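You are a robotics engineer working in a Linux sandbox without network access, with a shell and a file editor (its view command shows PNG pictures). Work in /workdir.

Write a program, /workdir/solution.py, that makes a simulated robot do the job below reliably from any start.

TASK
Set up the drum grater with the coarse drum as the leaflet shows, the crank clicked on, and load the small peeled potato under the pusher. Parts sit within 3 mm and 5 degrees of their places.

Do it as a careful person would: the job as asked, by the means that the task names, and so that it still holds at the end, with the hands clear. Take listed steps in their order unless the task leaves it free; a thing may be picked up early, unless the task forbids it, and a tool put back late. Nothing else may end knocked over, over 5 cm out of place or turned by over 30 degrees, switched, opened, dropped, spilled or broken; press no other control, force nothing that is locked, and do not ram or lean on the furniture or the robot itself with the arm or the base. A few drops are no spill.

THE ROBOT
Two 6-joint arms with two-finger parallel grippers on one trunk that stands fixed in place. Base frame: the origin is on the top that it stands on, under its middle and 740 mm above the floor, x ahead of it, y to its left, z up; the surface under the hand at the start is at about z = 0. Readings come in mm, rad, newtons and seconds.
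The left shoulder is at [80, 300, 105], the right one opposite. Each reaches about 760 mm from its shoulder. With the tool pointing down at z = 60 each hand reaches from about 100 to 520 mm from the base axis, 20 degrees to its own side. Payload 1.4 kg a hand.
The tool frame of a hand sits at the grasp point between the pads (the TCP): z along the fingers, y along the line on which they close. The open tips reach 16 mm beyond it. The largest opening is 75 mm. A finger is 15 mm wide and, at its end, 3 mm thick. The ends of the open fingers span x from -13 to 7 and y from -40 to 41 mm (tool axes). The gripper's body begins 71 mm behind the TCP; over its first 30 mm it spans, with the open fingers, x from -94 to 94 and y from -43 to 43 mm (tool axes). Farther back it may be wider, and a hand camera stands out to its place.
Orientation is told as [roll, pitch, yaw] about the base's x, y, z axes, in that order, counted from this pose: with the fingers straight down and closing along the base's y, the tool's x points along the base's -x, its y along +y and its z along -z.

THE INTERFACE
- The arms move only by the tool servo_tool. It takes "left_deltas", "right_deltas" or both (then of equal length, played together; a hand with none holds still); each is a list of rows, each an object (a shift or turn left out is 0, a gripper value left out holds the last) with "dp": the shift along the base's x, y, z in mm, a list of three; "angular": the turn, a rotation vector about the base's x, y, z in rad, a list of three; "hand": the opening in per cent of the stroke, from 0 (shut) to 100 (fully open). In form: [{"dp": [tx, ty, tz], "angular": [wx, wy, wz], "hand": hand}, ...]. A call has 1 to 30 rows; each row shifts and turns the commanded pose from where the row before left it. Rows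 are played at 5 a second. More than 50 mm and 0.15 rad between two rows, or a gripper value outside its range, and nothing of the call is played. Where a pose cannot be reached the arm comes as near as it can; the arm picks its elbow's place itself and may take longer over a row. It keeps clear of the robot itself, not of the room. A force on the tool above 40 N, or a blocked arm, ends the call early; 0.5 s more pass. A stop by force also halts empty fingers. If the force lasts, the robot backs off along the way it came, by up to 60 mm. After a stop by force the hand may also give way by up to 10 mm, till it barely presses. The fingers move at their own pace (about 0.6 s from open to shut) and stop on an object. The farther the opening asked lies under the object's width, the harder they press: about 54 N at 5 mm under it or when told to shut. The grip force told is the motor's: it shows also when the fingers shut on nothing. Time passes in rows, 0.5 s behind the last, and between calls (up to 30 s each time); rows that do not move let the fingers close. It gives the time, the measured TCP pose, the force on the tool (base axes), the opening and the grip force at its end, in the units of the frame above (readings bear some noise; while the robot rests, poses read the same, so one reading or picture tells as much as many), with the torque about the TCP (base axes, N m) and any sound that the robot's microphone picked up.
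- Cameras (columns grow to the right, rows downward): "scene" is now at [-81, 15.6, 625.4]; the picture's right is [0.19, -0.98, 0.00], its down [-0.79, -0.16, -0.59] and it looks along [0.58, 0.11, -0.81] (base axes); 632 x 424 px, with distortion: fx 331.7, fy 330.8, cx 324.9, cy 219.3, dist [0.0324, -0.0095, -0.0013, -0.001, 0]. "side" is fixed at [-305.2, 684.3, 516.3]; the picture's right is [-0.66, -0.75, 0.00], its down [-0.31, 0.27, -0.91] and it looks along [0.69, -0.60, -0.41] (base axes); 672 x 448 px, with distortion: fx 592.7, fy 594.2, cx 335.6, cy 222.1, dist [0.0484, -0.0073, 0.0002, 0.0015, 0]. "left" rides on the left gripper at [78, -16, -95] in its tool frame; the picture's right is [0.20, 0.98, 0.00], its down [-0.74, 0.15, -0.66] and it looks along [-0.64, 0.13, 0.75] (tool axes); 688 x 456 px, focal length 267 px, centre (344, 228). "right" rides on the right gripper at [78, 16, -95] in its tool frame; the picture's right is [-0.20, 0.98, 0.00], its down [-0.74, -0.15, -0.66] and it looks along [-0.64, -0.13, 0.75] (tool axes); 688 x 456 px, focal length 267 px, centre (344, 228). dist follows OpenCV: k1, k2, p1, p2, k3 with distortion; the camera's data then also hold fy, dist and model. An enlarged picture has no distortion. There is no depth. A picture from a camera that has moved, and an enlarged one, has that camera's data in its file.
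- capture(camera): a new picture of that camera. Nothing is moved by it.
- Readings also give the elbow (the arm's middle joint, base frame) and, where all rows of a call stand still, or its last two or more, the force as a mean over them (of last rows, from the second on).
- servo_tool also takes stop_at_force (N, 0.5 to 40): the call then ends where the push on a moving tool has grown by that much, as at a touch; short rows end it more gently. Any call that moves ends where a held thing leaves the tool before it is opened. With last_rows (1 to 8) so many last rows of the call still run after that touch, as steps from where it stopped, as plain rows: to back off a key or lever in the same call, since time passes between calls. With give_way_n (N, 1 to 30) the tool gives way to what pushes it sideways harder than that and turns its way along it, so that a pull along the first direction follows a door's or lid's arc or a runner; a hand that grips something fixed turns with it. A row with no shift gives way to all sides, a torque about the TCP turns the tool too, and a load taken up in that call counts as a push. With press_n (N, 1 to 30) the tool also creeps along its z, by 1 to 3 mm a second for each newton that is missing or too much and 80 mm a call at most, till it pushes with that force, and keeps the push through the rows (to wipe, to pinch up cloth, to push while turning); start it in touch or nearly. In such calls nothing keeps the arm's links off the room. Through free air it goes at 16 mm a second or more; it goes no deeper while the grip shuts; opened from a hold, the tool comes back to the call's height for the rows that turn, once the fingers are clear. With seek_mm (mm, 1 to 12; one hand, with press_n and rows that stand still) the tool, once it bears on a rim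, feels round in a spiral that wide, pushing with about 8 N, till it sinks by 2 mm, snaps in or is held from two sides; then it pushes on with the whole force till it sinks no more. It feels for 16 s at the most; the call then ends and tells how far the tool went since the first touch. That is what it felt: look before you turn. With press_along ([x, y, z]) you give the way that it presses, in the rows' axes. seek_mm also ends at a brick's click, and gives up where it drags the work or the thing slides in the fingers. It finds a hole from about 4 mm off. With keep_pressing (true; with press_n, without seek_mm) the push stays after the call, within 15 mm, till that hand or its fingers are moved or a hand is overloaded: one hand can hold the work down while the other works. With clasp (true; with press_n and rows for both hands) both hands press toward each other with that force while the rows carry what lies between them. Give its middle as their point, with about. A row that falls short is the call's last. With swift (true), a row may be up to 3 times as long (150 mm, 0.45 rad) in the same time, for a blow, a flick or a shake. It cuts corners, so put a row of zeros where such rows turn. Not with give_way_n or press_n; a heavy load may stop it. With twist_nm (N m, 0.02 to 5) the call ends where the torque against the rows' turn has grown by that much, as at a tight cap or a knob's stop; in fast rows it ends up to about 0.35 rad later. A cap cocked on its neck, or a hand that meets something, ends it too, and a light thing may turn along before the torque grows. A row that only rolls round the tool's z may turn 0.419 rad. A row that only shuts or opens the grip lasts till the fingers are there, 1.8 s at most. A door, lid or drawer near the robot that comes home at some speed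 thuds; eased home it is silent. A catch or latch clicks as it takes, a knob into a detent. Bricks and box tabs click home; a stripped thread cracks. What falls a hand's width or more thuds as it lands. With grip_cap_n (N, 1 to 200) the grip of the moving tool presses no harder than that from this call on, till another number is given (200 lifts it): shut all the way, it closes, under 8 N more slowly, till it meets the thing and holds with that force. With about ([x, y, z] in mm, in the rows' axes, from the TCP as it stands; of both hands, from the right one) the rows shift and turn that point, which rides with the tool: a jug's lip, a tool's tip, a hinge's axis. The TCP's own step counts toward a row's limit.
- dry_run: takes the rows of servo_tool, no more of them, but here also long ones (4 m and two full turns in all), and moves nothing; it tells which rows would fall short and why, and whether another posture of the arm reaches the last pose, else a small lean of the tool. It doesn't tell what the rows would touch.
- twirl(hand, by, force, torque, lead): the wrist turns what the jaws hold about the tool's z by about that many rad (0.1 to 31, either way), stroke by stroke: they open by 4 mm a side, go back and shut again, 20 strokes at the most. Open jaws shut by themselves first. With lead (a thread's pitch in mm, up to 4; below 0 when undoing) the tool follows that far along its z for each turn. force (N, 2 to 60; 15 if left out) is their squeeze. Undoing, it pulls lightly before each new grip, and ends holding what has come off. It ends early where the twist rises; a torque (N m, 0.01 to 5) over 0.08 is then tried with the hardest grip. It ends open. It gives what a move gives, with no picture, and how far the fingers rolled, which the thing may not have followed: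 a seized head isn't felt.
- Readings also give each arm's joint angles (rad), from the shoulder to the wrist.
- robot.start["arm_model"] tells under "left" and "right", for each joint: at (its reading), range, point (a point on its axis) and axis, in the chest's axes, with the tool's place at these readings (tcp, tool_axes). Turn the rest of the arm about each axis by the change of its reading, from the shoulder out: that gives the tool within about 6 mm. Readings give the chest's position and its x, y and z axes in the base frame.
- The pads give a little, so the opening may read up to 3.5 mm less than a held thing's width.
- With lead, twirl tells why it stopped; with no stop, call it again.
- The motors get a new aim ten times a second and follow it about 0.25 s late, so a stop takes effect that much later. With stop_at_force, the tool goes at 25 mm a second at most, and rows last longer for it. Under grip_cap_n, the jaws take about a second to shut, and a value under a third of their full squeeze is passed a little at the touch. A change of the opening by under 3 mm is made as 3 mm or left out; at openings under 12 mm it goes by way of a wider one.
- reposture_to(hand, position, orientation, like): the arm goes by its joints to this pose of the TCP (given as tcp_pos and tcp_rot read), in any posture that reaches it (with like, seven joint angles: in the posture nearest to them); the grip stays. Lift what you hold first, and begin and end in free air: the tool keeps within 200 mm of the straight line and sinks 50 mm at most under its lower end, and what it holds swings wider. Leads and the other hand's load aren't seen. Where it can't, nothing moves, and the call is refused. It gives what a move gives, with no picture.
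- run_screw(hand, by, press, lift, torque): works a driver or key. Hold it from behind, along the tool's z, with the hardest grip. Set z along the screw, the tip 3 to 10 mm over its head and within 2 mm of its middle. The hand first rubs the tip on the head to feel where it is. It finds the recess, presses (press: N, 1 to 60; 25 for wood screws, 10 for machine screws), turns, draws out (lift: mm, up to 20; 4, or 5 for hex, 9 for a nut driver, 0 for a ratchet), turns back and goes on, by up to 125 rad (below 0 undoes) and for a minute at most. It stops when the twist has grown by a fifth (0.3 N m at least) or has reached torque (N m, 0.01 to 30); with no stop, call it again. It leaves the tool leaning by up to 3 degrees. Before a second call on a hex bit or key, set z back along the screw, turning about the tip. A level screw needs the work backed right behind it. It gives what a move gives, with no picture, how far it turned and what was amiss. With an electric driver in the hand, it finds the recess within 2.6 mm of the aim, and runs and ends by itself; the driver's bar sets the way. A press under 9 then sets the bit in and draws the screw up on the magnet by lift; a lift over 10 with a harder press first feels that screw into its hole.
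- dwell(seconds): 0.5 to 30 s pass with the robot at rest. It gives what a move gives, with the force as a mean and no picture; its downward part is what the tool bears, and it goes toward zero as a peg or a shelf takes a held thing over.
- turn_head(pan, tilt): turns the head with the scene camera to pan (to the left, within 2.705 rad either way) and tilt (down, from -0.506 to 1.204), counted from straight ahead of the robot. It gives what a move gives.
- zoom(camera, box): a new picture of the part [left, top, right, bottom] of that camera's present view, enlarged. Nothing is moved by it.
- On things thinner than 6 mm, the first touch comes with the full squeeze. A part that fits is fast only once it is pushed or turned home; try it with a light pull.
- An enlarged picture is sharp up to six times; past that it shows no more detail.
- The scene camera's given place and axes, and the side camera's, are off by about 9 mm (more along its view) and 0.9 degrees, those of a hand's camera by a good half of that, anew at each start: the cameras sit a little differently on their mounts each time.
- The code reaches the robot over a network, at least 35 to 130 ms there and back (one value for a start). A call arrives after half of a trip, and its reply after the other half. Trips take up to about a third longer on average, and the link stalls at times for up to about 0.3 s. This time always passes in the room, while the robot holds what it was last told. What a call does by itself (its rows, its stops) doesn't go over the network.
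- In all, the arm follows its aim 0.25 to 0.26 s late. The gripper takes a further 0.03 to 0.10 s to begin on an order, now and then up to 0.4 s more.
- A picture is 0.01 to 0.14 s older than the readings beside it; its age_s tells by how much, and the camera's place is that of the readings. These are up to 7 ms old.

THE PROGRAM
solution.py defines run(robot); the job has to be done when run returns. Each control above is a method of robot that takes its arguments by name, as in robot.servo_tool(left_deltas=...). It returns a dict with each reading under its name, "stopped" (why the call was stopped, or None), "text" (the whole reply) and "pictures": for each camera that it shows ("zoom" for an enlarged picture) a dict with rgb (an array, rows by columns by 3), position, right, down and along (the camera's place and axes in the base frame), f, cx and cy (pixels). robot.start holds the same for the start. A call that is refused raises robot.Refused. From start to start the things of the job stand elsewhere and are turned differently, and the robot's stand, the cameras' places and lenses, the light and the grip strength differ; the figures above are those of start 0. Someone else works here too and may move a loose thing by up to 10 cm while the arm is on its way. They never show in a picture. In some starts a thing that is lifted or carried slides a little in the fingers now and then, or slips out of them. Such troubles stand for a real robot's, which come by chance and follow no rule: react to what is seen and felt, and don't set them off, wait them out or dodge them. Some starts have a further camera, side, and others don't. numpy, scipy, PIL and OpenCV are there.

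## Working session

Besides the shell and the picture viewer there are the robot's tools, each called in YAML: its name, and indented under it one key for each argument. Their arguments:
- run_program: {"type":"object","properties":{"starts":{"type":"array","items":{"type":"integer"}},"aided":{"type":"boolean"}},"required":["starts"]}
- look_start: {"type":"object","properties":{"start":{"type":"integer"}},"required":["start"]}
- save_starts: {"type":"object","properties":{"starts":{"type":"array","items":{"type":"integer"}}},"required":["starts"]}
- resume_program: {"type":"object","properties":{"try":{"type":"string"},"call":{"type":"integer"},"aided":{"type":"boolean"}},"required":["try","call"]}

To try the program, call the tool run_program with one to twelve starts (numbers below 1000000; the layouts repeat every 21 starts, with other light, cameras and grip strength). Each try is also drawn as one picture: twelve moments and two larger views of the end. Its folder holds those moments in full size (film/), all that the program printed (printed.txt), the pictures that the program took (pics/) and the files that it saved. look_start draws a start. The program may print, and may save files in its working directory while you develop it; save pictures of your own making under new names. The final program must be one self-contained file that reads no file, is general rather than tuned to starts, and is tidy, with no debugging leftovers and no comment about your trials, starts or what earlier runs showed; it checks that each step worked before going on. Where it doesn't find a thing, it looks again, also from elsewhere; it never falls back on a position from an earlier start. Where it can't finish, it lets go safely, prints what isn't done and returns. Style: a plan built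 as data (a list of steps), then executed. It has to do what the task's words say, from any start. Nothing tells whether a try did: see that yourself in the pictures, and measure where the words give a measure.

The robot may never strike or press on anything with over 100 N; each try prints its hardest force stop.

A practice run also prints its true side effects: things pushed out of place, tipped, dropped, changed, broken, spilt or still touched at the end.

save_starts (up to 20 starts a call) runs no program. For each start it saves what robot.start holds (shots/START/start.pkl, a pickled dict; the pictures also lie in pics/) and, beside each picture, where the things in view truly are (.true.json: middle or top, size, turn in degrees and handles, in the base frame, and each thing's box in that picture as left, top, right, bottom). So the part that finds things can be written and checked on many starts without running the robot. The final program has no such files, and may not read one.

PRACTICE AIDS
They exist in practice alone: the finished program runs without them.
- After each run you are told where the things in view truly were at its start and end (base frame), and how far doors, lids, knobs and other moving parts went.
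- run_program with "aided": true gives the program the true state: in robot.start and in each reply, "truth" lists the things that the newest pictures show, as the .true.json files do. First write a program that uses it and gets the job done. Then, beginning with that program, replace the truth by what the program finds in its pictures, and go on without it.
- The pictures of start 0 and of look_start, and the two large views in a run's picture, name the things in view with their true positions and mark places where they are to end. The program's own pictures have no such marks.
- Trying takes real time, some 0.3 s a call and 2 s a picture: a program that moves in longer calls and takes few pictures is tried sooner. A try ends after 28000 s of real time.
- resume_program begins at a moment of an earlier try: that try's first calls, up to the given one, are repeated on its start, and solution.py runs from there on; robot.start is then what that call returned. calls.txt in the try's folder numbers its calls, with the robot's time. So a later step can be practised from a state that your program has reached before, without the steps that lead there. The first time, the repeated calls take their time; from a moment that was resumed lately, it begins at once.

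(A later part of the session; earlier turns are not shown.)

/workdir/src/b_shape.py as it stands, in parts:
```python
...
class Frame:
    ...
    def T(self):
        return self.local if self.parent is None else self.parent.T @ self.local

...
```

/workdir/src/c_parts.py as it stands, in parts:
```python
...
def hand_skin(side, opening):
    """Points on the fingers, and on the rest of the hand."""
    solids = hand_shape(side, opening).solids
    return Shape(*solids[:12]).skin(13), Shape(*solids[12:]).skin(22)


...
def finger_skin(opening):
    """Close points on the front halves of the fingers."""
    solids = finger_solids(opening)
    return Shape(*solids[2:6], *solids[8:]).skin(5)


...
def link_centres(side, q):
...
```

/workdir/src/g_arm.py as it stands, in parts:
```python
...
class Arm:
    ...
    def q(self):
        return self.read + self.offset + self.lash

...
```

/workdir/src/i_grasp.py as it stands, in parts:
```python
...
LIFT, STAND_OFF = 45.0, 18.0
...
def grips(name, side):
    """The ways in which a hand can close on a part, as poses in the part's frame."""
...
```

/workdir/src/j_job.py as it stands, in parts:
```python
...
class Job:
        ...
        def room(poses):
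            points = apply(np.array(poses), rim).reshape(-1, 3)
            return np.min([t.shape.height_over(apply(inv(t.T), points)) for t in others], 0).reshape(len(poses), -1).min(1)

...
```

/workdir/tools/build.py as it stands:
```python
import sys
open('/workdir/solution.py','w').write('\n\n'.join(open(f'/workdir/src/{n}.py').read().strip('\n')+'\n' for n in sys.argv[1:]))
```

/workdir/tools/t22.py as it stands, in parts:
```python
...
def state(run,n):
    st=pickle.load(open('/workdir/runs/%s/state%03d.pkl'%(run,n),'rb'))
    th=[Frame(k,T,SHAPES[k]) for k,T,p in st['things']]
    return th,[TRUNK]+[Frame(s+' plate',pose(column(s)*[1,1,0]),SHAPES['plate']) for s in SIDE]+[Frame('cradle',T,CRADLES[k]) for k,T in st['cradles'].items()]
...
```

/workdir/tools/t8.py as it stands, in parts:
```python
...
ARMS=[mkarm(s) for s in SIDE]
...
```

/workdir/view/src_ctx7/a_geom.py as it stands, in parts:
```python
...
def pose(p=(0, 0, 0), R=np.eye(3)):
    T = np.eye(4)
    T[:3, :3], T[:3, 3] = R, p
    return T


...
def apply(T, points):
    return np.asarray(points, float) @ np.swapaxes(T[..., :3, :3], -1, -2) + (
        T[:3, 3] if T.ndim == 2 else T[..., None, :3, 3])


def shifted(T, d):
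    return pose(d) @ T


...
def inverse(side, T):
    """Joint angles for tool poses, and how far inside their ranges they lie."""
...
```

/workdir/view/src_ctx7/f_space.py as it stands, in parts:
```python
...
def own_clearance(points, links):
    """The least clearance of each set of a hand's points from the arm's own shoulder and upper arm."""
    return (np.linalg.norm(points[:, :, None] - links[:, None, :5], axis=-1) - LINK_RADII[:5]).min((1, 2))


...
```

View /workdir/view/a.png

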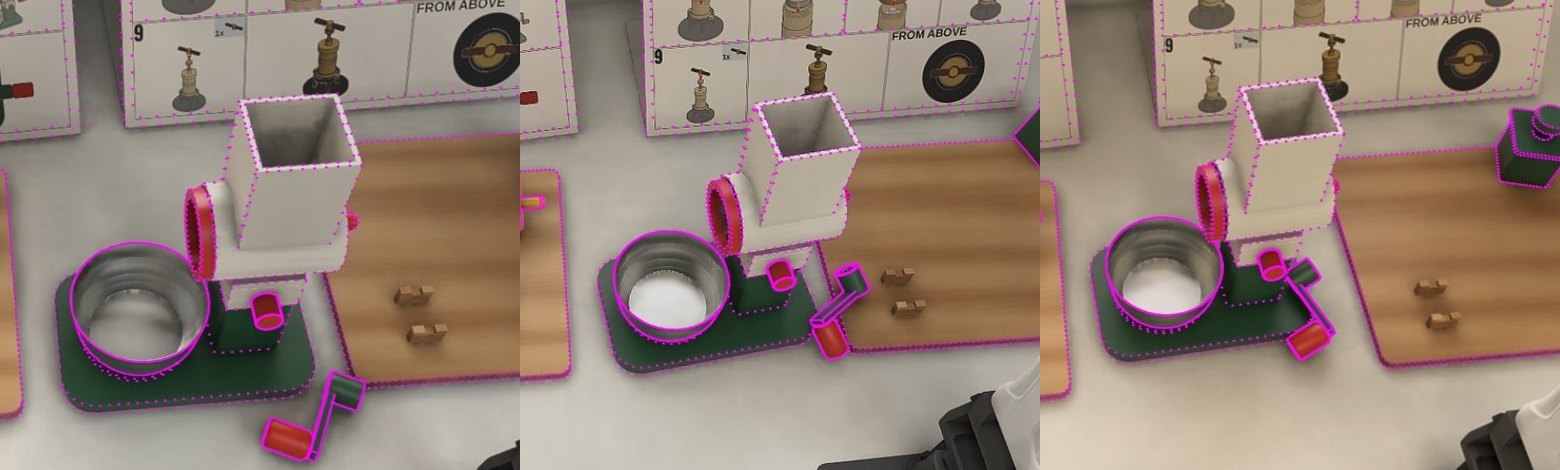

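```bash
cd /workdir/tools; export OMP_NUM_THREADS=1; cat > t23.py <<'E'
from t22 import *
name='crank'
for arg in sys.argv[1:]:
    run,n=arg.split(':'); th,fixed=state(run,int(n)); thing=[t for t in th if t.name==name][0]
    for arm in ARMS:
        ways=grips(name,arm.side); H=thing.T@np.array([w.local for w in ways])
        stops=np.array([H,H@np.array([pose(-w.back*Z) for w in ways]),shifted(H,LIFT*Z)]); q,room=inverse(arm.side,stops)
        table=np.array([apply(h,np.vstack([finger_skin(w.opening),finger_skin(int(w.width))])+Z)[:,2].min() for h,w in zip(H,ways)])
        rest=np.array([apply(h,hand_skin(arm.side,w.opening)[1])[:,2].min() for h,w in zip(H,ways)])
        ok=(table>0.3)&(rest>2); ok2=ok&(room.min(0)>0.014)
        f,r=hand_skin(arm.side,35); P=np.vstack([f[::4],r[::2]])
        own=np.min([own_clearance(apply(stops[k],P),link_centres(arm.side,q[k])) for k in range(3)],0)
        print(arg,arm.side,'table ok',ok.sum(),'reach',[(ok&(room[k]>0.014)).sum() for k in range(3)],ok2.sum(),'own',np.round(np.sort(own[ok2])).astype(int))
E
python t23.py 026_start1:84 026_start8:95
```

```text
026_start1:84 left table ok 20 reach [np.int64(3), np.int64(3), np.int64(3)] 3 own [165 212 223]
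026_start1:84 right table ok 20 reach [np.int64(17), np.int64(17), np.int64(17)] 17 own [-41 -38 -36 -36 -26 -21 -20  -5  -1  -1   3  22  24  30  30  31  32]
026_start8:95 left table ok 31 reach [np.int64(5), np.int64(3), np.int64(2)] 2 own [184 186]
026_start8:95 right table ok 28 reach [np.int64(3), np.int64(7), np.int64(3)] 3 own [-33 -32 -20]
```

```bash
cd /workdir; ls; wc -l src/*.py; cat tools/b.sh tools/full.sh; ls runs | tail -20
```

```text
__pycache__
pics
runs
shots
solution.py
src
start0
tools
view
   166 src/a_geom.py
   206 src/b_shape.py
   233 src/c_parts.py
   175 src/d_view.py
    66 src/dev_basic.py
    16 src/dev_e1.py
    27 src/dev_e10.py
    24 src/dev_e2.py
    54 src/dev_e3.py
    35 src/dev_e4.py
    37 src/dev_e5.py
    24 src/dev_e6.py
    30 src/dev_e7.py
    27 src/dev_e8.py
    35 src/dev_e9.py
    96 src/dev_log.py
    11 src/dev_r1.py
    24 src/dev_r2.py
     7 src/dev_run.py
    18 src/dev_truth.py
   206 src/e_fit.py
   103 src/f_space.py
   294 src/g_arm.py
   405 src/h_sight.py
   256 src/i_grasp.py
   532 src/j_job.py
    42 src/k_plan.py
    23 src/kin0.py
  3172 total
#!/bin/sh
cd /workdir; python tools/build.py a_geom b_shape c_parts d_view e_fit f_space g_arm h_sight i_grasp j_job "$@"; python -m pyflakes solution.py 2>/dev/null | head; python -m py_compile solution.py
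#!/bin/sh
/workdir/tools/b.sh dev_log k_plan dev_run
019_start0
019_start1
020_start0
020_start1
021_start0
022_start0
023_start0
023_start1
023_start2
023_start6
024_start1
024_start2
024_start6
024_start8
025_start1
026_start1
026_start2
026_start6
026_start8
027_start6
```

```bash
cd /workdir; cat src/a_geom.py src/b_shape.py src/c_parts.py
```

```text
import collections
import functools
import itertools
import math
import re

import cv2
import numpy as np
from scipy.spatial.distance import cdist
from scipy.spatial.transform import Rotation

# ----------------------------------------------------------------------------
# Poses: 4 x 4 matrices, millimetres and radians
# ----------------------------------------------------------------------------

X, Y, Z = np.eye(3)
DEG = math.pi / 180


def unit(v):
    v = np.asarray(v, float)
    return v / np.maximum(np.linalg.norm(v, axis=-1, keepdims=True), 1e-12)


def rot(vector):
    return cv2.Rodrigues(np.asarray(vector, float))[0]


def rotvec(R):
    return Rotation.from_matrix(R).as_rotvec()


def pose(p=(0, 0, 0), R=np.eye(3)):
    T = np.eye(4)
    T[:3, :3], T[:3, 3] = R, p
    return T


def turn(vector, about=(0, 0, 0)):
    R = rot(vector)
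    return pose(about - R @ np.asarray(about, float), R)


def frame(p, z, y):
    """The pose at p whose z axis is z and whose y axis lies nearest to y."""
    z = unit(z)
    x = unit(np.cross(y, z))
    return pose(p, np.column_stack([x, np.cross(z, x), z]))


def inv(T):
    out = np.zeros_like(T)
    out[..., :3, :3] = np.swapaxes(T[..., :3, :3], -1, -2)
    out[..., :3, 3] = -np.einsum('...ji,...j->...i', T[..., :3, :3], T[..., :3, 3])
    out[..., 3, 3] = 1
    return out


def apply(T, points):
    return np.asarray(points, float) @ np.swapaxes(T[..., :3, :3], -1, -2) + (
        T[:3, 3] if T.ndim == 2 else T[..., None, :3, 3])


def shifted(T, d):
    return pose(d) @ T


def nudged(T, step):
    """T shifted by step[:3] and turned by step[3:] about its own origin."""
    return pose(T[:3, 3] + step[:3], rot(step[3:]) @ T[:3, :3])


def step_to(A, B):
    return np.concatenate([B[:3, 3] - A[:3, 3], rotvec(B[:3, :3] @ A[:3, :3].T)])


def gap(A, B):
    step = step_to(A, B)
    return np.linalg.norm(step[:3]), np.linalg.norm(step[3:])


def wrap(angle):
    return (angle + math.pi) % (2 * math.pi) - math.pi


def yaw_of(T):
    return math.atan2(T[1, 0], T[0, 0])


# ----------------------------------------------------------------------------
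# Arm kinematics
# ----------------------------------------------------------------------------

SIDE = {'left': 1.0, 'right': -1.0}
OTHER = {'left': 'right', 'right': 'left'}
TOOL_DOWN = np.diag([-1.0, 1.0, -1.0])
UPPER_ARM, FOREARM, FOREARM_BEND, WRIST = 264.0, 252.24, 0.24017, 74.04
TOOL_AHEAD, TOOL_ASIDE = 166.3, 44.0
Q_LOW = np.array([-2.5, -1.536, 0.035, -1.536, -1.536, -2.059])
Q_HIGH = np.array([2.5, 2.059, 3.054, 1.536, 1.536, 2.059])
NEAREST = 60.0    # any nearer to its column's axis, the wrist leaves the first joint ill defined


def column(side):
    return np.array([60.0, 300 * SIDE[side], 105.0])


def chain(side, q):
    """Points (shoulder, elbow, wrist, wrist end), joint axes and tool pose."""
    q = np.asarray(q, float)
    angle = [q[..., i, None] for i in range(6)]
    out = np.cos(angle[0]) * X + np.sin(angle[0]) * Y
    across = np.cos(angle[0]) * Y - np.sin(angle[0]) * X

    def leaning(a):
        return np.sin(a) * out + np.cos(a) * Z

    pitch = angle[1] + angle[2] + angle[3]
    shoulder = column(side) + 20 * out
    elbow = shoulder + UPPER_ARM * leaning(angle[1])
    wrist = elbow + FOREARM * leaning(angle[1] + angle[2] - FOREARM_BEND)
    end = wrist + WRIST * leaning(pitch)
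    z = np.cos(angle[4]) * leaning(pitch) + np.sin(angle[4]) * across
    x0 = leaning(pitch + math.pi / 2)
    x = np.cos(angle[5]) * x0 + np.sin(angle[5]) * np.cross(z, x0)
    T = np.zeros(q.shape[:-1] + (4, 4))
    T[..., :3, :] = np.stack([x, np.cross(z, x), z, end + TOOL_AHEAD * z + TOOL_ASIDE * x], -1)
    T[..., 3, 3] = 1
    return (shoulder, elbow, wrist, end), (Z + 0 * z, across, across, across, -x0, z), T


def forward(side, q):
    return chain(side, q)[2]


def jacobian(side, q):
    (shoulder, elbow, wrist, end), axes, T = chain(side, q)
    pivots = (column(side), shoulder, elbow, wrist, end, end)
    return np.array([np.concatenate([np.cross(a, T[:3, 3] - p), a]) for a, p in zip(axes, pivots)]).T


def inverse(side, T):
    """Joint angles for tool poses, and how far inside their ranges they lie."""
    x, z = T[..., :3, 0], T[..., :3, 2]
    end = T[..., :3, 3] - TOOL_AHEAD * z - TOOL_ASIDE * x - column(side)
    q1 = np.arctan2(end[..., 1], end[..., 0])
    c, s = np.cos(q1), np.sin(q1)
    pitch = np.arctan2(z[..., 0] * c + z[..., 1] * s, z[..., 2])
    q5 = np.arcsin(np.clip(z[..., 1] * c - z[..., 0] * s, -1, 1))
    r = np.hypot(end[..., 0], end[..., 1]) - 20 - WRIST * np.sin(pitch)
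    h = end[..., 2] - WRIST * np.cos(pitch)
    cos_elbow = (r * r + h * h - UPPER_ARM ** 2 - FOREARM ** 2) / (2 * UPPER_ARM * FOREARM)
    bend = np.arccos(np.clip(cos_elbow, -1, 1))
    q2 = np.arctan2(r, h) - np.arctan2(FOREARM * np.sin(bend), UPPER_ARM + FOREARM * np.cos(bend))
    q3 = bend + FOREARM_BEND
    x0 = np.stack([np.cos(pitch) * c, np.cos(pitch) * s, -np.sin(pitch)], -1)
    q6 = np.arctan2((x * np.cross(z, x0)).sum(-1), (x * x0).sum(-1))
    q = np.stack([q1, q2, q3, wrap(pitch - q2 - q3), q5, q6], -1)
    room = np.minimum(q - Q_LOW, Q_HIGH - q).min(-1)
    folding = (np.hypot(end[..., 0], end[..., 1]) - NEAREST) / 200
    return q, np.minimum.reduce([room, bend - 0.3, 1.4 - np.abs(q5), folding])


def read_pose(reply, side):
    R = Rotation.from_euler('xyz', reply[side + '_tcp_rot']).as_matrix() @ TOOL_DOWN
    return pose(reply[side + '_tcp_pos'], R)
# ----------------------------------------------------------------------------
# Shapes: unions of convex solids, with the lines that show in a picture
# ----------------------------------------------------------------------------

COLOURS = ('green', 'red', 'cream', 'steel', 'yellow', 'black', 'wood', 'potato')


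class Solid:
    """A convex body lofted through rings of corners that run anticlockwise."""

    def __init__(self, colour, rings, lines=True, shown=slice(None)):
        rings = np.asarray(rings, float)
        after = np.roll(rings, -1, 1)
        axis = unit(np.cross(rings[0], after[0]).sum(0))
        walls = unit(np.cross(after[1:] - rings[:-1], rings[1:] - after[:-1]))
        caps = np.broadcast_to(axis, rings[:1].shape)
        faces = np.concatenate([-caps, walls, caps])
        normals = np.concatenate([walls.reshape(-1, 3), [-axis, axis]])
        self.colour = COLOURS.index(colour)
        self.corners = rings.reshape(-1, 3)
        self.planes = normals, (self.corners @ normals.T).max(0)
        self.centre = (self.corners.min(0) + self.corners.max(0)) / 2
        self.half = self.corners.max(0) - self.centre
        self.radius = np.linalg.norm(self.corners - self.centre, axis=1).max()
        self.wires = np.concatenate([np.stack(ends, -2).reshape(-1, 2, 3)
                                     for ends in ((rings, after), (rings[:-1], rings[1:]))])
        around = np.stack([rings, after, faces[:-1], faces[1:]], -2)[shown].reshape(-1, 4, 3)
        along = np.stack([rings[:-1], rings[1:], np.roll(walls, 1, 1), walls], -2).reshape(-1, 4, 3)
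        self.edges = np.concatenate([around, along])[:None if lines else 0]

    def mark(self, ring, normal):
        """Adds the outline of an opening in the face with this normal."""
        normal = np.broadcast_to(normal, ring.shape)
        self.edges = np.concatenate([self.edges, np.stack([ring, np.roll(ring, -1, 0), normal, normal], 1)])
        return self

    def height_over(self, points):
        """How far points lie outside at the least; below zero inside."""
        return (points @ self.planes[0].T - self.planes[1]).max(-1)

    def blocks(self, eye, rays):
        """Which of the stretches from eye to eye + rays pass through the body."""
        normals, offsets = self.planes
        slope = rays @ normals.T
        with np.errstate(divide='ignore', invalid='ignore'):
            t = (offsets - 0.2 - normals @ eye) / slope
        enter = np.where(slope < 0, t, 0).max(1)
        return enter < np.where(slope >= 0, t, 1).min(1)


def circle(centre, radius, axis=Z, corners=40):
    a = np.arange(corners) * 2 * math.pi / corners
    u = np.roll(np.abs(axis), 1)
    return centre + radius * (np.outer(np.cos(a), u) + np.outer(np.sin(a), np.cross(axis, u)))


def oblong(centre, length, width, radius=0.0):
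    """A level rectangle, with round corners if radius is given."""
    points = []
    for k, (i, j) in enumerate([(1, 1), (-1, 1), (-1, -1), (1, -1)]):
        for a in (k + np.linspace(0, 1, 6 if radius else 1)) * math.pi / 2:
            points.append([i * (length / 2 - radius) + radius * math.cos(a),
                           j * (width / 2 - radius) + radius * math.sin(a), 0])
    return np.array(points) + centre


def lathe(colour, profile, axis=Z, origin=(0, 0, 0), corners=40, lines=True):
    """A round body from (place along the axis, radius) pairs."""
    return Solid(colour, [circle(origin + h * axis, r, axis, corners) for h, r in profile], lines)


def block(colour, x, y, z, radius=0.0, lines=True):
    """A box from its spans along x, y and z."""
    middle = np.array([sum(x) / 2, sum(y) / 2, 0])
    return Solid(colour, [oblong(middle + h * Z, x[1] - x[0], y[1] - y[0], radius) for h in z], lines)


class Shape:
    """A rigid thing made of solids."""

    def __init__(self, *solids):
        self.solids = solids
        self.corners = np.concatenate([s.corners for s in solids])
        self.centre = (self.corners.min(0) + self.corners.max(0)) / 2
        self.half = self.corners.max(0) - self.centre
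        self.radius = np.linalg.norm(self.corners - self.centre, axis=1).max()
        self.edges = np.concatenate([s.edges for s in solids])
        self.colours = np.concatenate([np.full(len(s.edges), s.colour) for s in solids])
        bend = (self.edges[:, 2] * self.edges[:, 3]).sum(1)
        self.crisp = (bend < math.cos(28 * DEG)) | (self.edges[:, 2] == self.edges[:, 3]).all(1)

    def lines(self, eye, count):
        """Evenly spread points on the lines that face the eye.

        Gives their edges, their places along these, and whether they are on an outline.
        """
        a, b, n1, n2 = self.edges.transpose(1, 0, 2)
        sight = unit(eye - a)
        f1, f2 = (n1 * sight).sum(1), (n2 * sight).sum(1)
        outline = (f1 > 0) != (f2 > 0)
        shown = np.flatnonzero(outline | self.crisp & (np.minimum(f1, f2) > 0.05))
        length = np.linalg.norm(np.cross(b[shown] - a[shown], sight[shown]), axis=1) + 1e-9
        ends = np.cumsum(length)
        at = (np.arange(count) + 0.5) / count * ends[-1]
        k = np.searchsorted(ends, at)
        return shown[k], 1 - (ends[k] - at) / length[k], outline[shown[k]]

    def on_edges(self, edge, t):
        return self.edges[edge, 0] + t[:, None] * (self.edges[edge, 1] - self.edges[edge, 0])

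    def hides(self, eye, points):
        rays = points - eye
        length = np.linalg.norm(rays, axis=1)
        hidden = np.zeros(len(points), bool)
        for solid in self.solids:
            to = solid.centre - eye
            ahead = rays @ to / length
            near = np.flatnonzero(~hidden & (to @ to - ahead ** 2 < solid.radius ** 2)
                                  & (ahead - solid.radius < length))
            if len(near) and (to @ to > (solid.radius + 12) ** 2 or solid.height_over(eye) > 12):
                hidden[near] = solid.blocks(eye, rays[near])
        return hidden

    def height_over(self, points, reach=40.0):
        """The clearance of points from the shape, told truly only up to reach."""
        out = np.full(len(points), reach)
        near = np.flatnonzero((np.abs(points - self.centre) < self.half + reach).all(1))
        for solid in self.solids if len(near) else ():
            close = near[(np.abs(points[near] - solid.centre) < solid.half + reach).all(1)]
            out[close] = np.minimum(out[close], solid.height_over(points[close]))
        return out

    @functools.lru_cache(maxsize=200)
    def skin(self, spacing):
        """Points spread over the shape's corners and edges."""
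        a, b = np.concatenate([s.wires for s in self.solids]).transpose(1, 0, 2)
        points = np.concatenate([np.linspace(p, q, int(np.linalg.norm(q - p) / spacing * 2) + 2) for p, q in zip(a, b)])
        chosen, distance = [], np.linalg.norm(points - self.centre, axis=1) + spacing
        while distance.max() > 0.6 * spacing:
            chosen.append(points[distance.argmax()])
            distance = np.minimum(distance, np.linalg.norm(points - chosen[-1], axis=1))
        return np.array(chosen)


class Bowl(Shape):
    """A round shape that is open at the top, so that a finger can reach in."""

    def __init__(self, colour, profile):
        super().__init__(lathe(colour, profile))
        corners = np.array([(0, 0), *profile], float)
        self.wall = np.concatenate([np.linspace(a, b, 16) for a, b in zip(corners, corners[1:])])

    def height_over(self, points, reach=40.0):
        out = np.full(len(points), reach)
        near = (np.abs(points - self.centre) < self.half + reach).all(1)
        flat = np.column_stack([points[near, 2], np.hypot(points[near, 0], points[near, 1])])
        out[near] = np.minimum(cdist(flat, self.wall).min(1) - 1, reach)
        return out


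class Balls:
    """A rough shape made of spheres."""

    def __init__(self, centres, radii):
        self.centres, self.radii = centres, radii

    def hides(self, eye, points):
        rays, to = points - eye, self.centres - eye
        t = np.clip(rays @ to.T / (rays ** 2).sum(1)[:, None], 0, 1)
        return (np.linalg.norm(t[..., None] * rays[:, None] - to, axis=-1) < self.radii).any(1)

    def height_over(self, points, reach=40.0):
        return np.minimum((cdist(points, self.centres) - self.radii).min(1), reach)


class Frame:
    """A pose that is counted from a parent frame, or from the robot's base."""

    def __init__(self, name, T=np.eye(4), shape=None, parent=None):
        self.name, self.local, self.shape, self.parent = name, T, shape, parent
        self.slack, self.support = np.zeros((6, 6)), 0.0

    @property
    def T(self):
        return self.local if self.parent is None else self.parent.T @ self.local

    @property
    def centre(self):
        return apply(self.T, self.shape.centre)

    def lineage(self):
        return [self] + (self.parent.lineage() if self.parent else [])

    def attach(self, parent, T=None):
        """Hangs the frame on another parent, staying where it is or going to T."""
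        T = self.T if T is None else T
        self.parent, self.local = parent, T if parent is None else inv(parent.T) @ T


def hidden_by(things, eye, points):
    hidden = np.zeros(len(points), bool)
    for thing in things:
        back = inv(thing.T)
        open_ = np.flatnonzero(~hidden)
        hidden[open_] = thing.shape.hides(apply(back, eye), apply(back, points[open_]))
    return hidden
# ----------------------------------------------------------------------------
# The things of the job, and the robot's own body
# ----------------------------------------------------------------------------

def at(x=0.0, y=0.0, z=0.0):
    return np.array([x, y, z], float)


def drum_shape(colour):
    return Shape(lathe(colour, [(0, 29.5), (8.1, 29.5)], X).mark(circle(at(), 23.8, X), -X),
                 lathe('steel', [(8.1, 26.3), (74, 26.3)], X),
                 lathe(colour, [(74, 26.8), (80.2, 26.8), (83.7, 23.8)], X),
                 lathe(colour, [(83.7, 5.8), (104, 5.8), (107, 4)], X, corners=24))


def with_pin_holes(solid, x, y, z):
    for sign in (1, -1):
        solid.mark(circle(at(x, sign * y, z), 4.1, Y, 16), sign * Y)
    return solid


def hopper():
    solid = block('cream', (-29, 29), (-27, 27), (62, 156)).mark(oblong(at(z=156), 52, 48), Z)
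    for sign in (1, -1):
        solid.mark(np.array([at(29 * sign, y, z) for y, z in ((24, 62), (24, 156), (-24, 156), (-24, 62))]), sign * X)
    return solid


def plate_shape():
    plate = block('black', (-35.7, 34), (-99.4, 99.4), (0, 0.7), 8.8)
    for x, y in itertools.product((-20.8, 19.2), (-96.2, -49.8, 49.8, 96.2)):
        plate.mark(circle(at(x, y, 0.7), 3, Z, 12), Z)
    return Shape(plate, lathe('black', [(0, 42), (64, 42)], corners=12, lines=False))


def leaflet_shape():
    """A card that leans back on a stand, its foot on the y axis."""
    up, out = at(0.451, 0, 0.893), at(-0.893, 0, 0.451)

    def outline(low, high, right, left):
        return np.array([low * up + left * Y, low * up + right * Y, high * up + right * Y, high * up + left * Y])

    card = Solid('cream', [outline(2, 305, -210, 210) - out, outline(2, 305, -210, 210)])
    for panel in ((11, 275, -201, 201), (100, 188, -201, 0), (100, 188, 0, 201)):
        card.mark(outline(*panel), out)
    return Shape(card, Solid('cream', [oblong(at(100), 190, 416), oblong(at(154, 0, 266), 30, 416)], False))


SHAPES = {
    'base': Shape(
        block('green', (-95, 95), (-58, 58), (0, 13.8), 24.6),
        lathe('green', [(13.8, 41.1), (17.6, 41.1)], origin=at(-36)),
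        block('green', (20.3, 69.7), (-23.7, 23.7), (13.8, 80), 4),
        with_pin_holes(Solid('green', [oblong(at(45, 0, z), 36 - c, 34 - c)
                                       for z, c in ((80, 0), (99.8, 0), (104, 5.8))]), 45, 17, 92)),
    'housing': Shape(
        with_pin_holes(block('cream', (-25, 25), (-24, 24), (0, 33.1)), 0, 24, 12.1),
        lathe('cream', [(-42.2, 31.7), (40.1, 31.7)], X, at(z=62))
        .mark(circle(at(-42.2, 0, 62), 27.6, X), -X).mark(circle(at(40.1, 0, 62), 6.6, X, 16), X),
        hopper()),
    'pin': Shape(
        lathe('red', [(0, 9), (17.4, 9)], X, corners=24),
        lathe('steel', [(17.4, 3.55), (72.3, 3.55), (74, 2)], X, corners=24)),
    'drum': drum_shape('red'),
    'fine drum': drum_shape('yellow'),
    'crank': Shape(
        lathe('green', [(0, 11), (23.8, 11)], X, corners=24).mark(circle(at(), 7.85, X, 24), -X),
        block('green', (18.1, 23.4), (-7.2, 7.2), (-57.3, -5)),
        lathe('red', [(24, 7.4), (26.2, 9.8), (28.4, 10.9), (53, 10.9), (54.6, 10.4),
                      (55.6, 9.5), (56, 8.4)], X, at(z=-52), 24)),
    'pusher': Shape(
        block('green', (-24.6, 24.6), (-22.7, 22.7), (0, 47), 3),
        block('green', (-29, 29), (-27, 27), (47, 50.4), 5),
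        lathe('green', [(50.4, 8.8), (60.6, 8.8)], corners=24),
        lathe('green', [(60.6, 8.8), (64.5, 14.8), (74, 14.8)], corners=24)),
    'bowl': Bowl('steel', [(0, 36), (10, 41.9), (21, 46.2), (47, 49.8)]),
    'potato': Shape(lathe('potato', [(-21.6 * math.cos(a), 21.6 * math.sin(a)) for a in np.linspace(0.2, 2.94, 11)],
                          X, corners=20)),
    'board': Shape(block('wood', (-125, 125), (-115, 115), (0, 10), 10)),
    'leaflet': leaflet_shape(),
    'plate': plate_shape(),
}

# The wooden cradles on which parts are laid out, in the level frame under the part's near end.
CRADLES = {'pin': Shape(block('wood', (21, 61), (-15, 15), (10, 26))),
           'drum': Shape(block('wood', (24, 72), (-31, 31), (10, 27)))}

# What a thing rests on: its own directions that can point up, the usual ones first.
RESTS = {
    'board': [[Z]], 'leaflet': [[Z]], 'base': [[Z]],
    'housing': [[Z], [X, Y, -Y], [-X, -Z]],
    'drum': [[Z], [X]], 'fine drum': [[Z]],
    'pusher': [[Z], [X, Y, -Z]],
    'bowl': [[Z]],
    'crank': [[Y, -Y]],
    'pin': [[at(0.34, 0, 0.94), at(-0.1, 0, 1)], [X]],
    'potato': [[Z]],
}
KNOB = at(44, 0, -52)
ROUGHNESS = {'potato': 1.0, 'leaflet': 0.7}    # mm, where a shape is known less well than usual
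ROUND = {'bowl': Z, 'drum': X, 'fine drum': X, 'pin': X, 'potato': X}

WEIGHTS = {'base': 0.0, 'bowl': 0.6, 'housing': 1.5, 'pin': 0.2, 'drum': 0.9, 'crank': 0.3, 'potato': 0.45, 'pusher': 0.6}


# Where a part ends on another and the way it goes there; how far from home it is clear of the other,
# first touches it, and is let go; its point that touches first; the hardest push at the entry and after it (N);
# and its play across the way.
Seat = collections.namedtuple('Seat', 'on local way clear touch short lead nudge push play')
SEATS = {
    'bowl': Seat('base', pose(at(-36, 0, 13.8)), -Z, 8, 4, 1.5, at(), 2, 2, 2.5),
    'housing': Seat('base', pose(at(45, 0, 80)), -Z, 24, 24, 0, at(), 7, 12, 0.7),
    'pin': Seat('housing', pose(at(0, -41.4, 12.1), rot(math.pi / 2 * Z)), Y, 57, 57, 18, at(74), 3.5, 6, 0.5),
    'drum': Seat('housing', pose(at(-50.3, 0, 61.4)), X, 99, 76, 12, at(84), 3.5, 6, 0.6),
    'crank': Seat('housing', pose(at(41, 0, 61.6)), -X, 16, 16, 0, at(), 4, 28, 0.6),
    'potato': Seat('housing', pose(at(0, 0, 109)), -Z, 70, 64, 58, at(), 2, 2, 3),
    'pusher': Seat('housing', pose(at(0, 0, 129.5)), -Z, 27, 27, 5, at(), 3, 3, 1),
}


def spins(axis, step, span=360):
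    return np.array([turn(a * DEG * axis) for a in range(0, span, step)])


# Turns that leave a part as it is.
TURNS = {'bowl': spins(Z, 15), 'pin': spins(X, 10), 'drum': spins(X, 10), 'pusher': spins(Z, 180),
         'potato': np.array([A @ turn(a * DEG * X) @ B for A in spins(Z, 20, 180) for a in range(-60, 61, 20)
                             for B in spins(Y, 15)])}


def variants(name, T):
    return T @ TURNS.get(name, np.eye(4)[None])


def on_seat(thing):
    return thing.name in SEATS and thing.parent is not None and thing.parent.name == SEATS[thing.name].on


def miss(thing):
    """How far a part is from its seat along its way, and across it; the crank's hub tells the one, its knob the other."""
    seat = SEATS[thing.name]
    points = [at(), KNOB] if thing.name == 'crank' else [thing.shape.centre] * 2
    first, second = apply(seat.local, points) - apply(thing.local, points)
    return first @ seat.way, np.linalg.norm(np.cross(second, seat.way))


def in_line(thing):
    """The pose nearest to a part's own that lies squarely on the way to its seat."""
    seat = SEATS[thing.name]
    R = seat.local[:3, :3].T @ thing.local[:3, :3]
    axis = X if thing.name == 'crank' else ROUND.get(thing.name)
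    if axis is None:
        home = min(variants(thing.name, seat.local), key=lambda T: gap(T, thing.local)[1])
    else:
        home = seat.local @ pose(R=rot(np.cross(R @ axis, axis)) @ R)
        home[:3, :3] = Rotation.from_matrix(home[:3, :3]).as_matrix()
    return shifted(home, -miss(thing)[0] * seat.way)


def resting(shape, up, spot, yaw):
    """The pose of a shape that stands with this direction up and its middle over a spot."""
    R = rot(yaw * Z) @ frame((0, 0, 0), up, Y if abs(up[1]) < 0.5 else X)[:3, :3].T
    return pose(spot - R @ shape.centre * [1, 1, 0] - (shape.corners @ R[2]).min() * Z, R)


# Sections through a finger: z, back and front along x, inner and outer face beyond the gap.
FINGER = ((-61, -62, 7.3, 4, 25), (-50, -63, 7.3, 3.2, 22.5), (-29.5, -43.3, 7.2, 1.9, 14.2),
          (-13.5, -28.7, 7.1, 0.9, 7.5), (-3.5, -19.8, 7.1, 0.3, 5.6), (8.5, -8.6, 7, 0, 3.6),
          (13.7, -3.5, 6.9, 0, 2.6))


def span(a, b):
    return min(a, b), max(a, b)


def camera_mount(side):
    m = -SIDE[side]
    return frame((77.5, 16 * m, -95.5), (-0.643, -0.133 * m, 0.7543), (-0.7385, -0.1532 * m, -0.6566))


@functools.lru_cache(maxsize=400)
def finger_solids(opening):
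    solids = []
    for sign in (1, -1):
        rings = []
        for z, back, front, inner, outer in FINGER:
            low, high = span(sign * (opening / 2 + inner), sign * (opening / 2 + outer))
            rings.append([(front, high, z), (back, high, z), (back, low, z), (front, low, z)])
        solids += [Solid('black', rings[k:k + 2], k > 1, slice(1, 2 if k == 5 else 0)) for k in range(6)]
    return solids


@functools.lru_cache(maxsize=400)
def hand_shape(side, opening):
    m, half = -SIDE[side], opening / 2
    boxes = [((-50, 12), span(m * (-half - 24), m * (33 - half)), (-76, -60)),
             ((-90, -35), span(m * (half + 24), m * (half - 33)), (-76, -58)),
             ((-94, 6), (-45, 45), (-92, -71)),
             ((-94, -70), (-16, 16), (-122, -92)),
             ((79, 104), span(m * 2, m * 34), (-124, -96)),
             ((-15, 79), span(m * 2, m * 20), (-130, -112))]
    return Shape(*finger_solids(opening), *(block('black', *box, lines=False) for box in boxes),
                 lathe('black', [(-175, 31), (-92, 31)], origin=at(-TOOL_ASIDE), corners=8, lines=False))


@functools.lru_cache(maxsize=400)
def hand_skin(side, opening):
    """Points on the fingers, and on the rest of the hand."""
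    solids = hand_shape(side, opening).solids
    return Shape(*solids[:12]).skin(13), Shape(*solids[12:]).skin(22)


@functools.lru_cache(maxsize=400)
def finger_skin(opening):
    """Close points on the front halves of the fingers."""
    solids = finger_solids(opening)
    return Shape(*solids[2:6], *solids[8:]).skin(5)


LINK_RADII = np.array([52, 40, 38, 42, 56, 46, 36, 36, 38, 48, 46, 42, 40.0])


def link_centres(side, q):
    (shoulder, elbow, wrist, end), axes, _ = chain(side, q)
    ahead = unit(wrist - elbow)
    bracket = elbow + 60 * (math.cos(FOREARM_BEND) * np.cross(ahead, axes[1]) - math.sin(FOREARM_BEND) * ahead)
    upper = [shoulder + t * (elbow - shoulder) for t in (0, 0.27, 0.5, 0.73, 1)]
    fore = [bracket + t * (wrist - bracket) for t in (0.1, 0.35, 0.55, 0.77, 1)]
    return np.stack(upper + fore + [end, end + 50 * axes[4], end + 85 * axes[4]], -2)


TRUNK = Frame('trunk', shape=Balls(np.array([at(-80 * t, 0, 30 + 600 * t) for t in np.linspace(0, 1, 16)]),
                                   np.array([70, 65] + [45] * 12 + [65, 75.0])))
```

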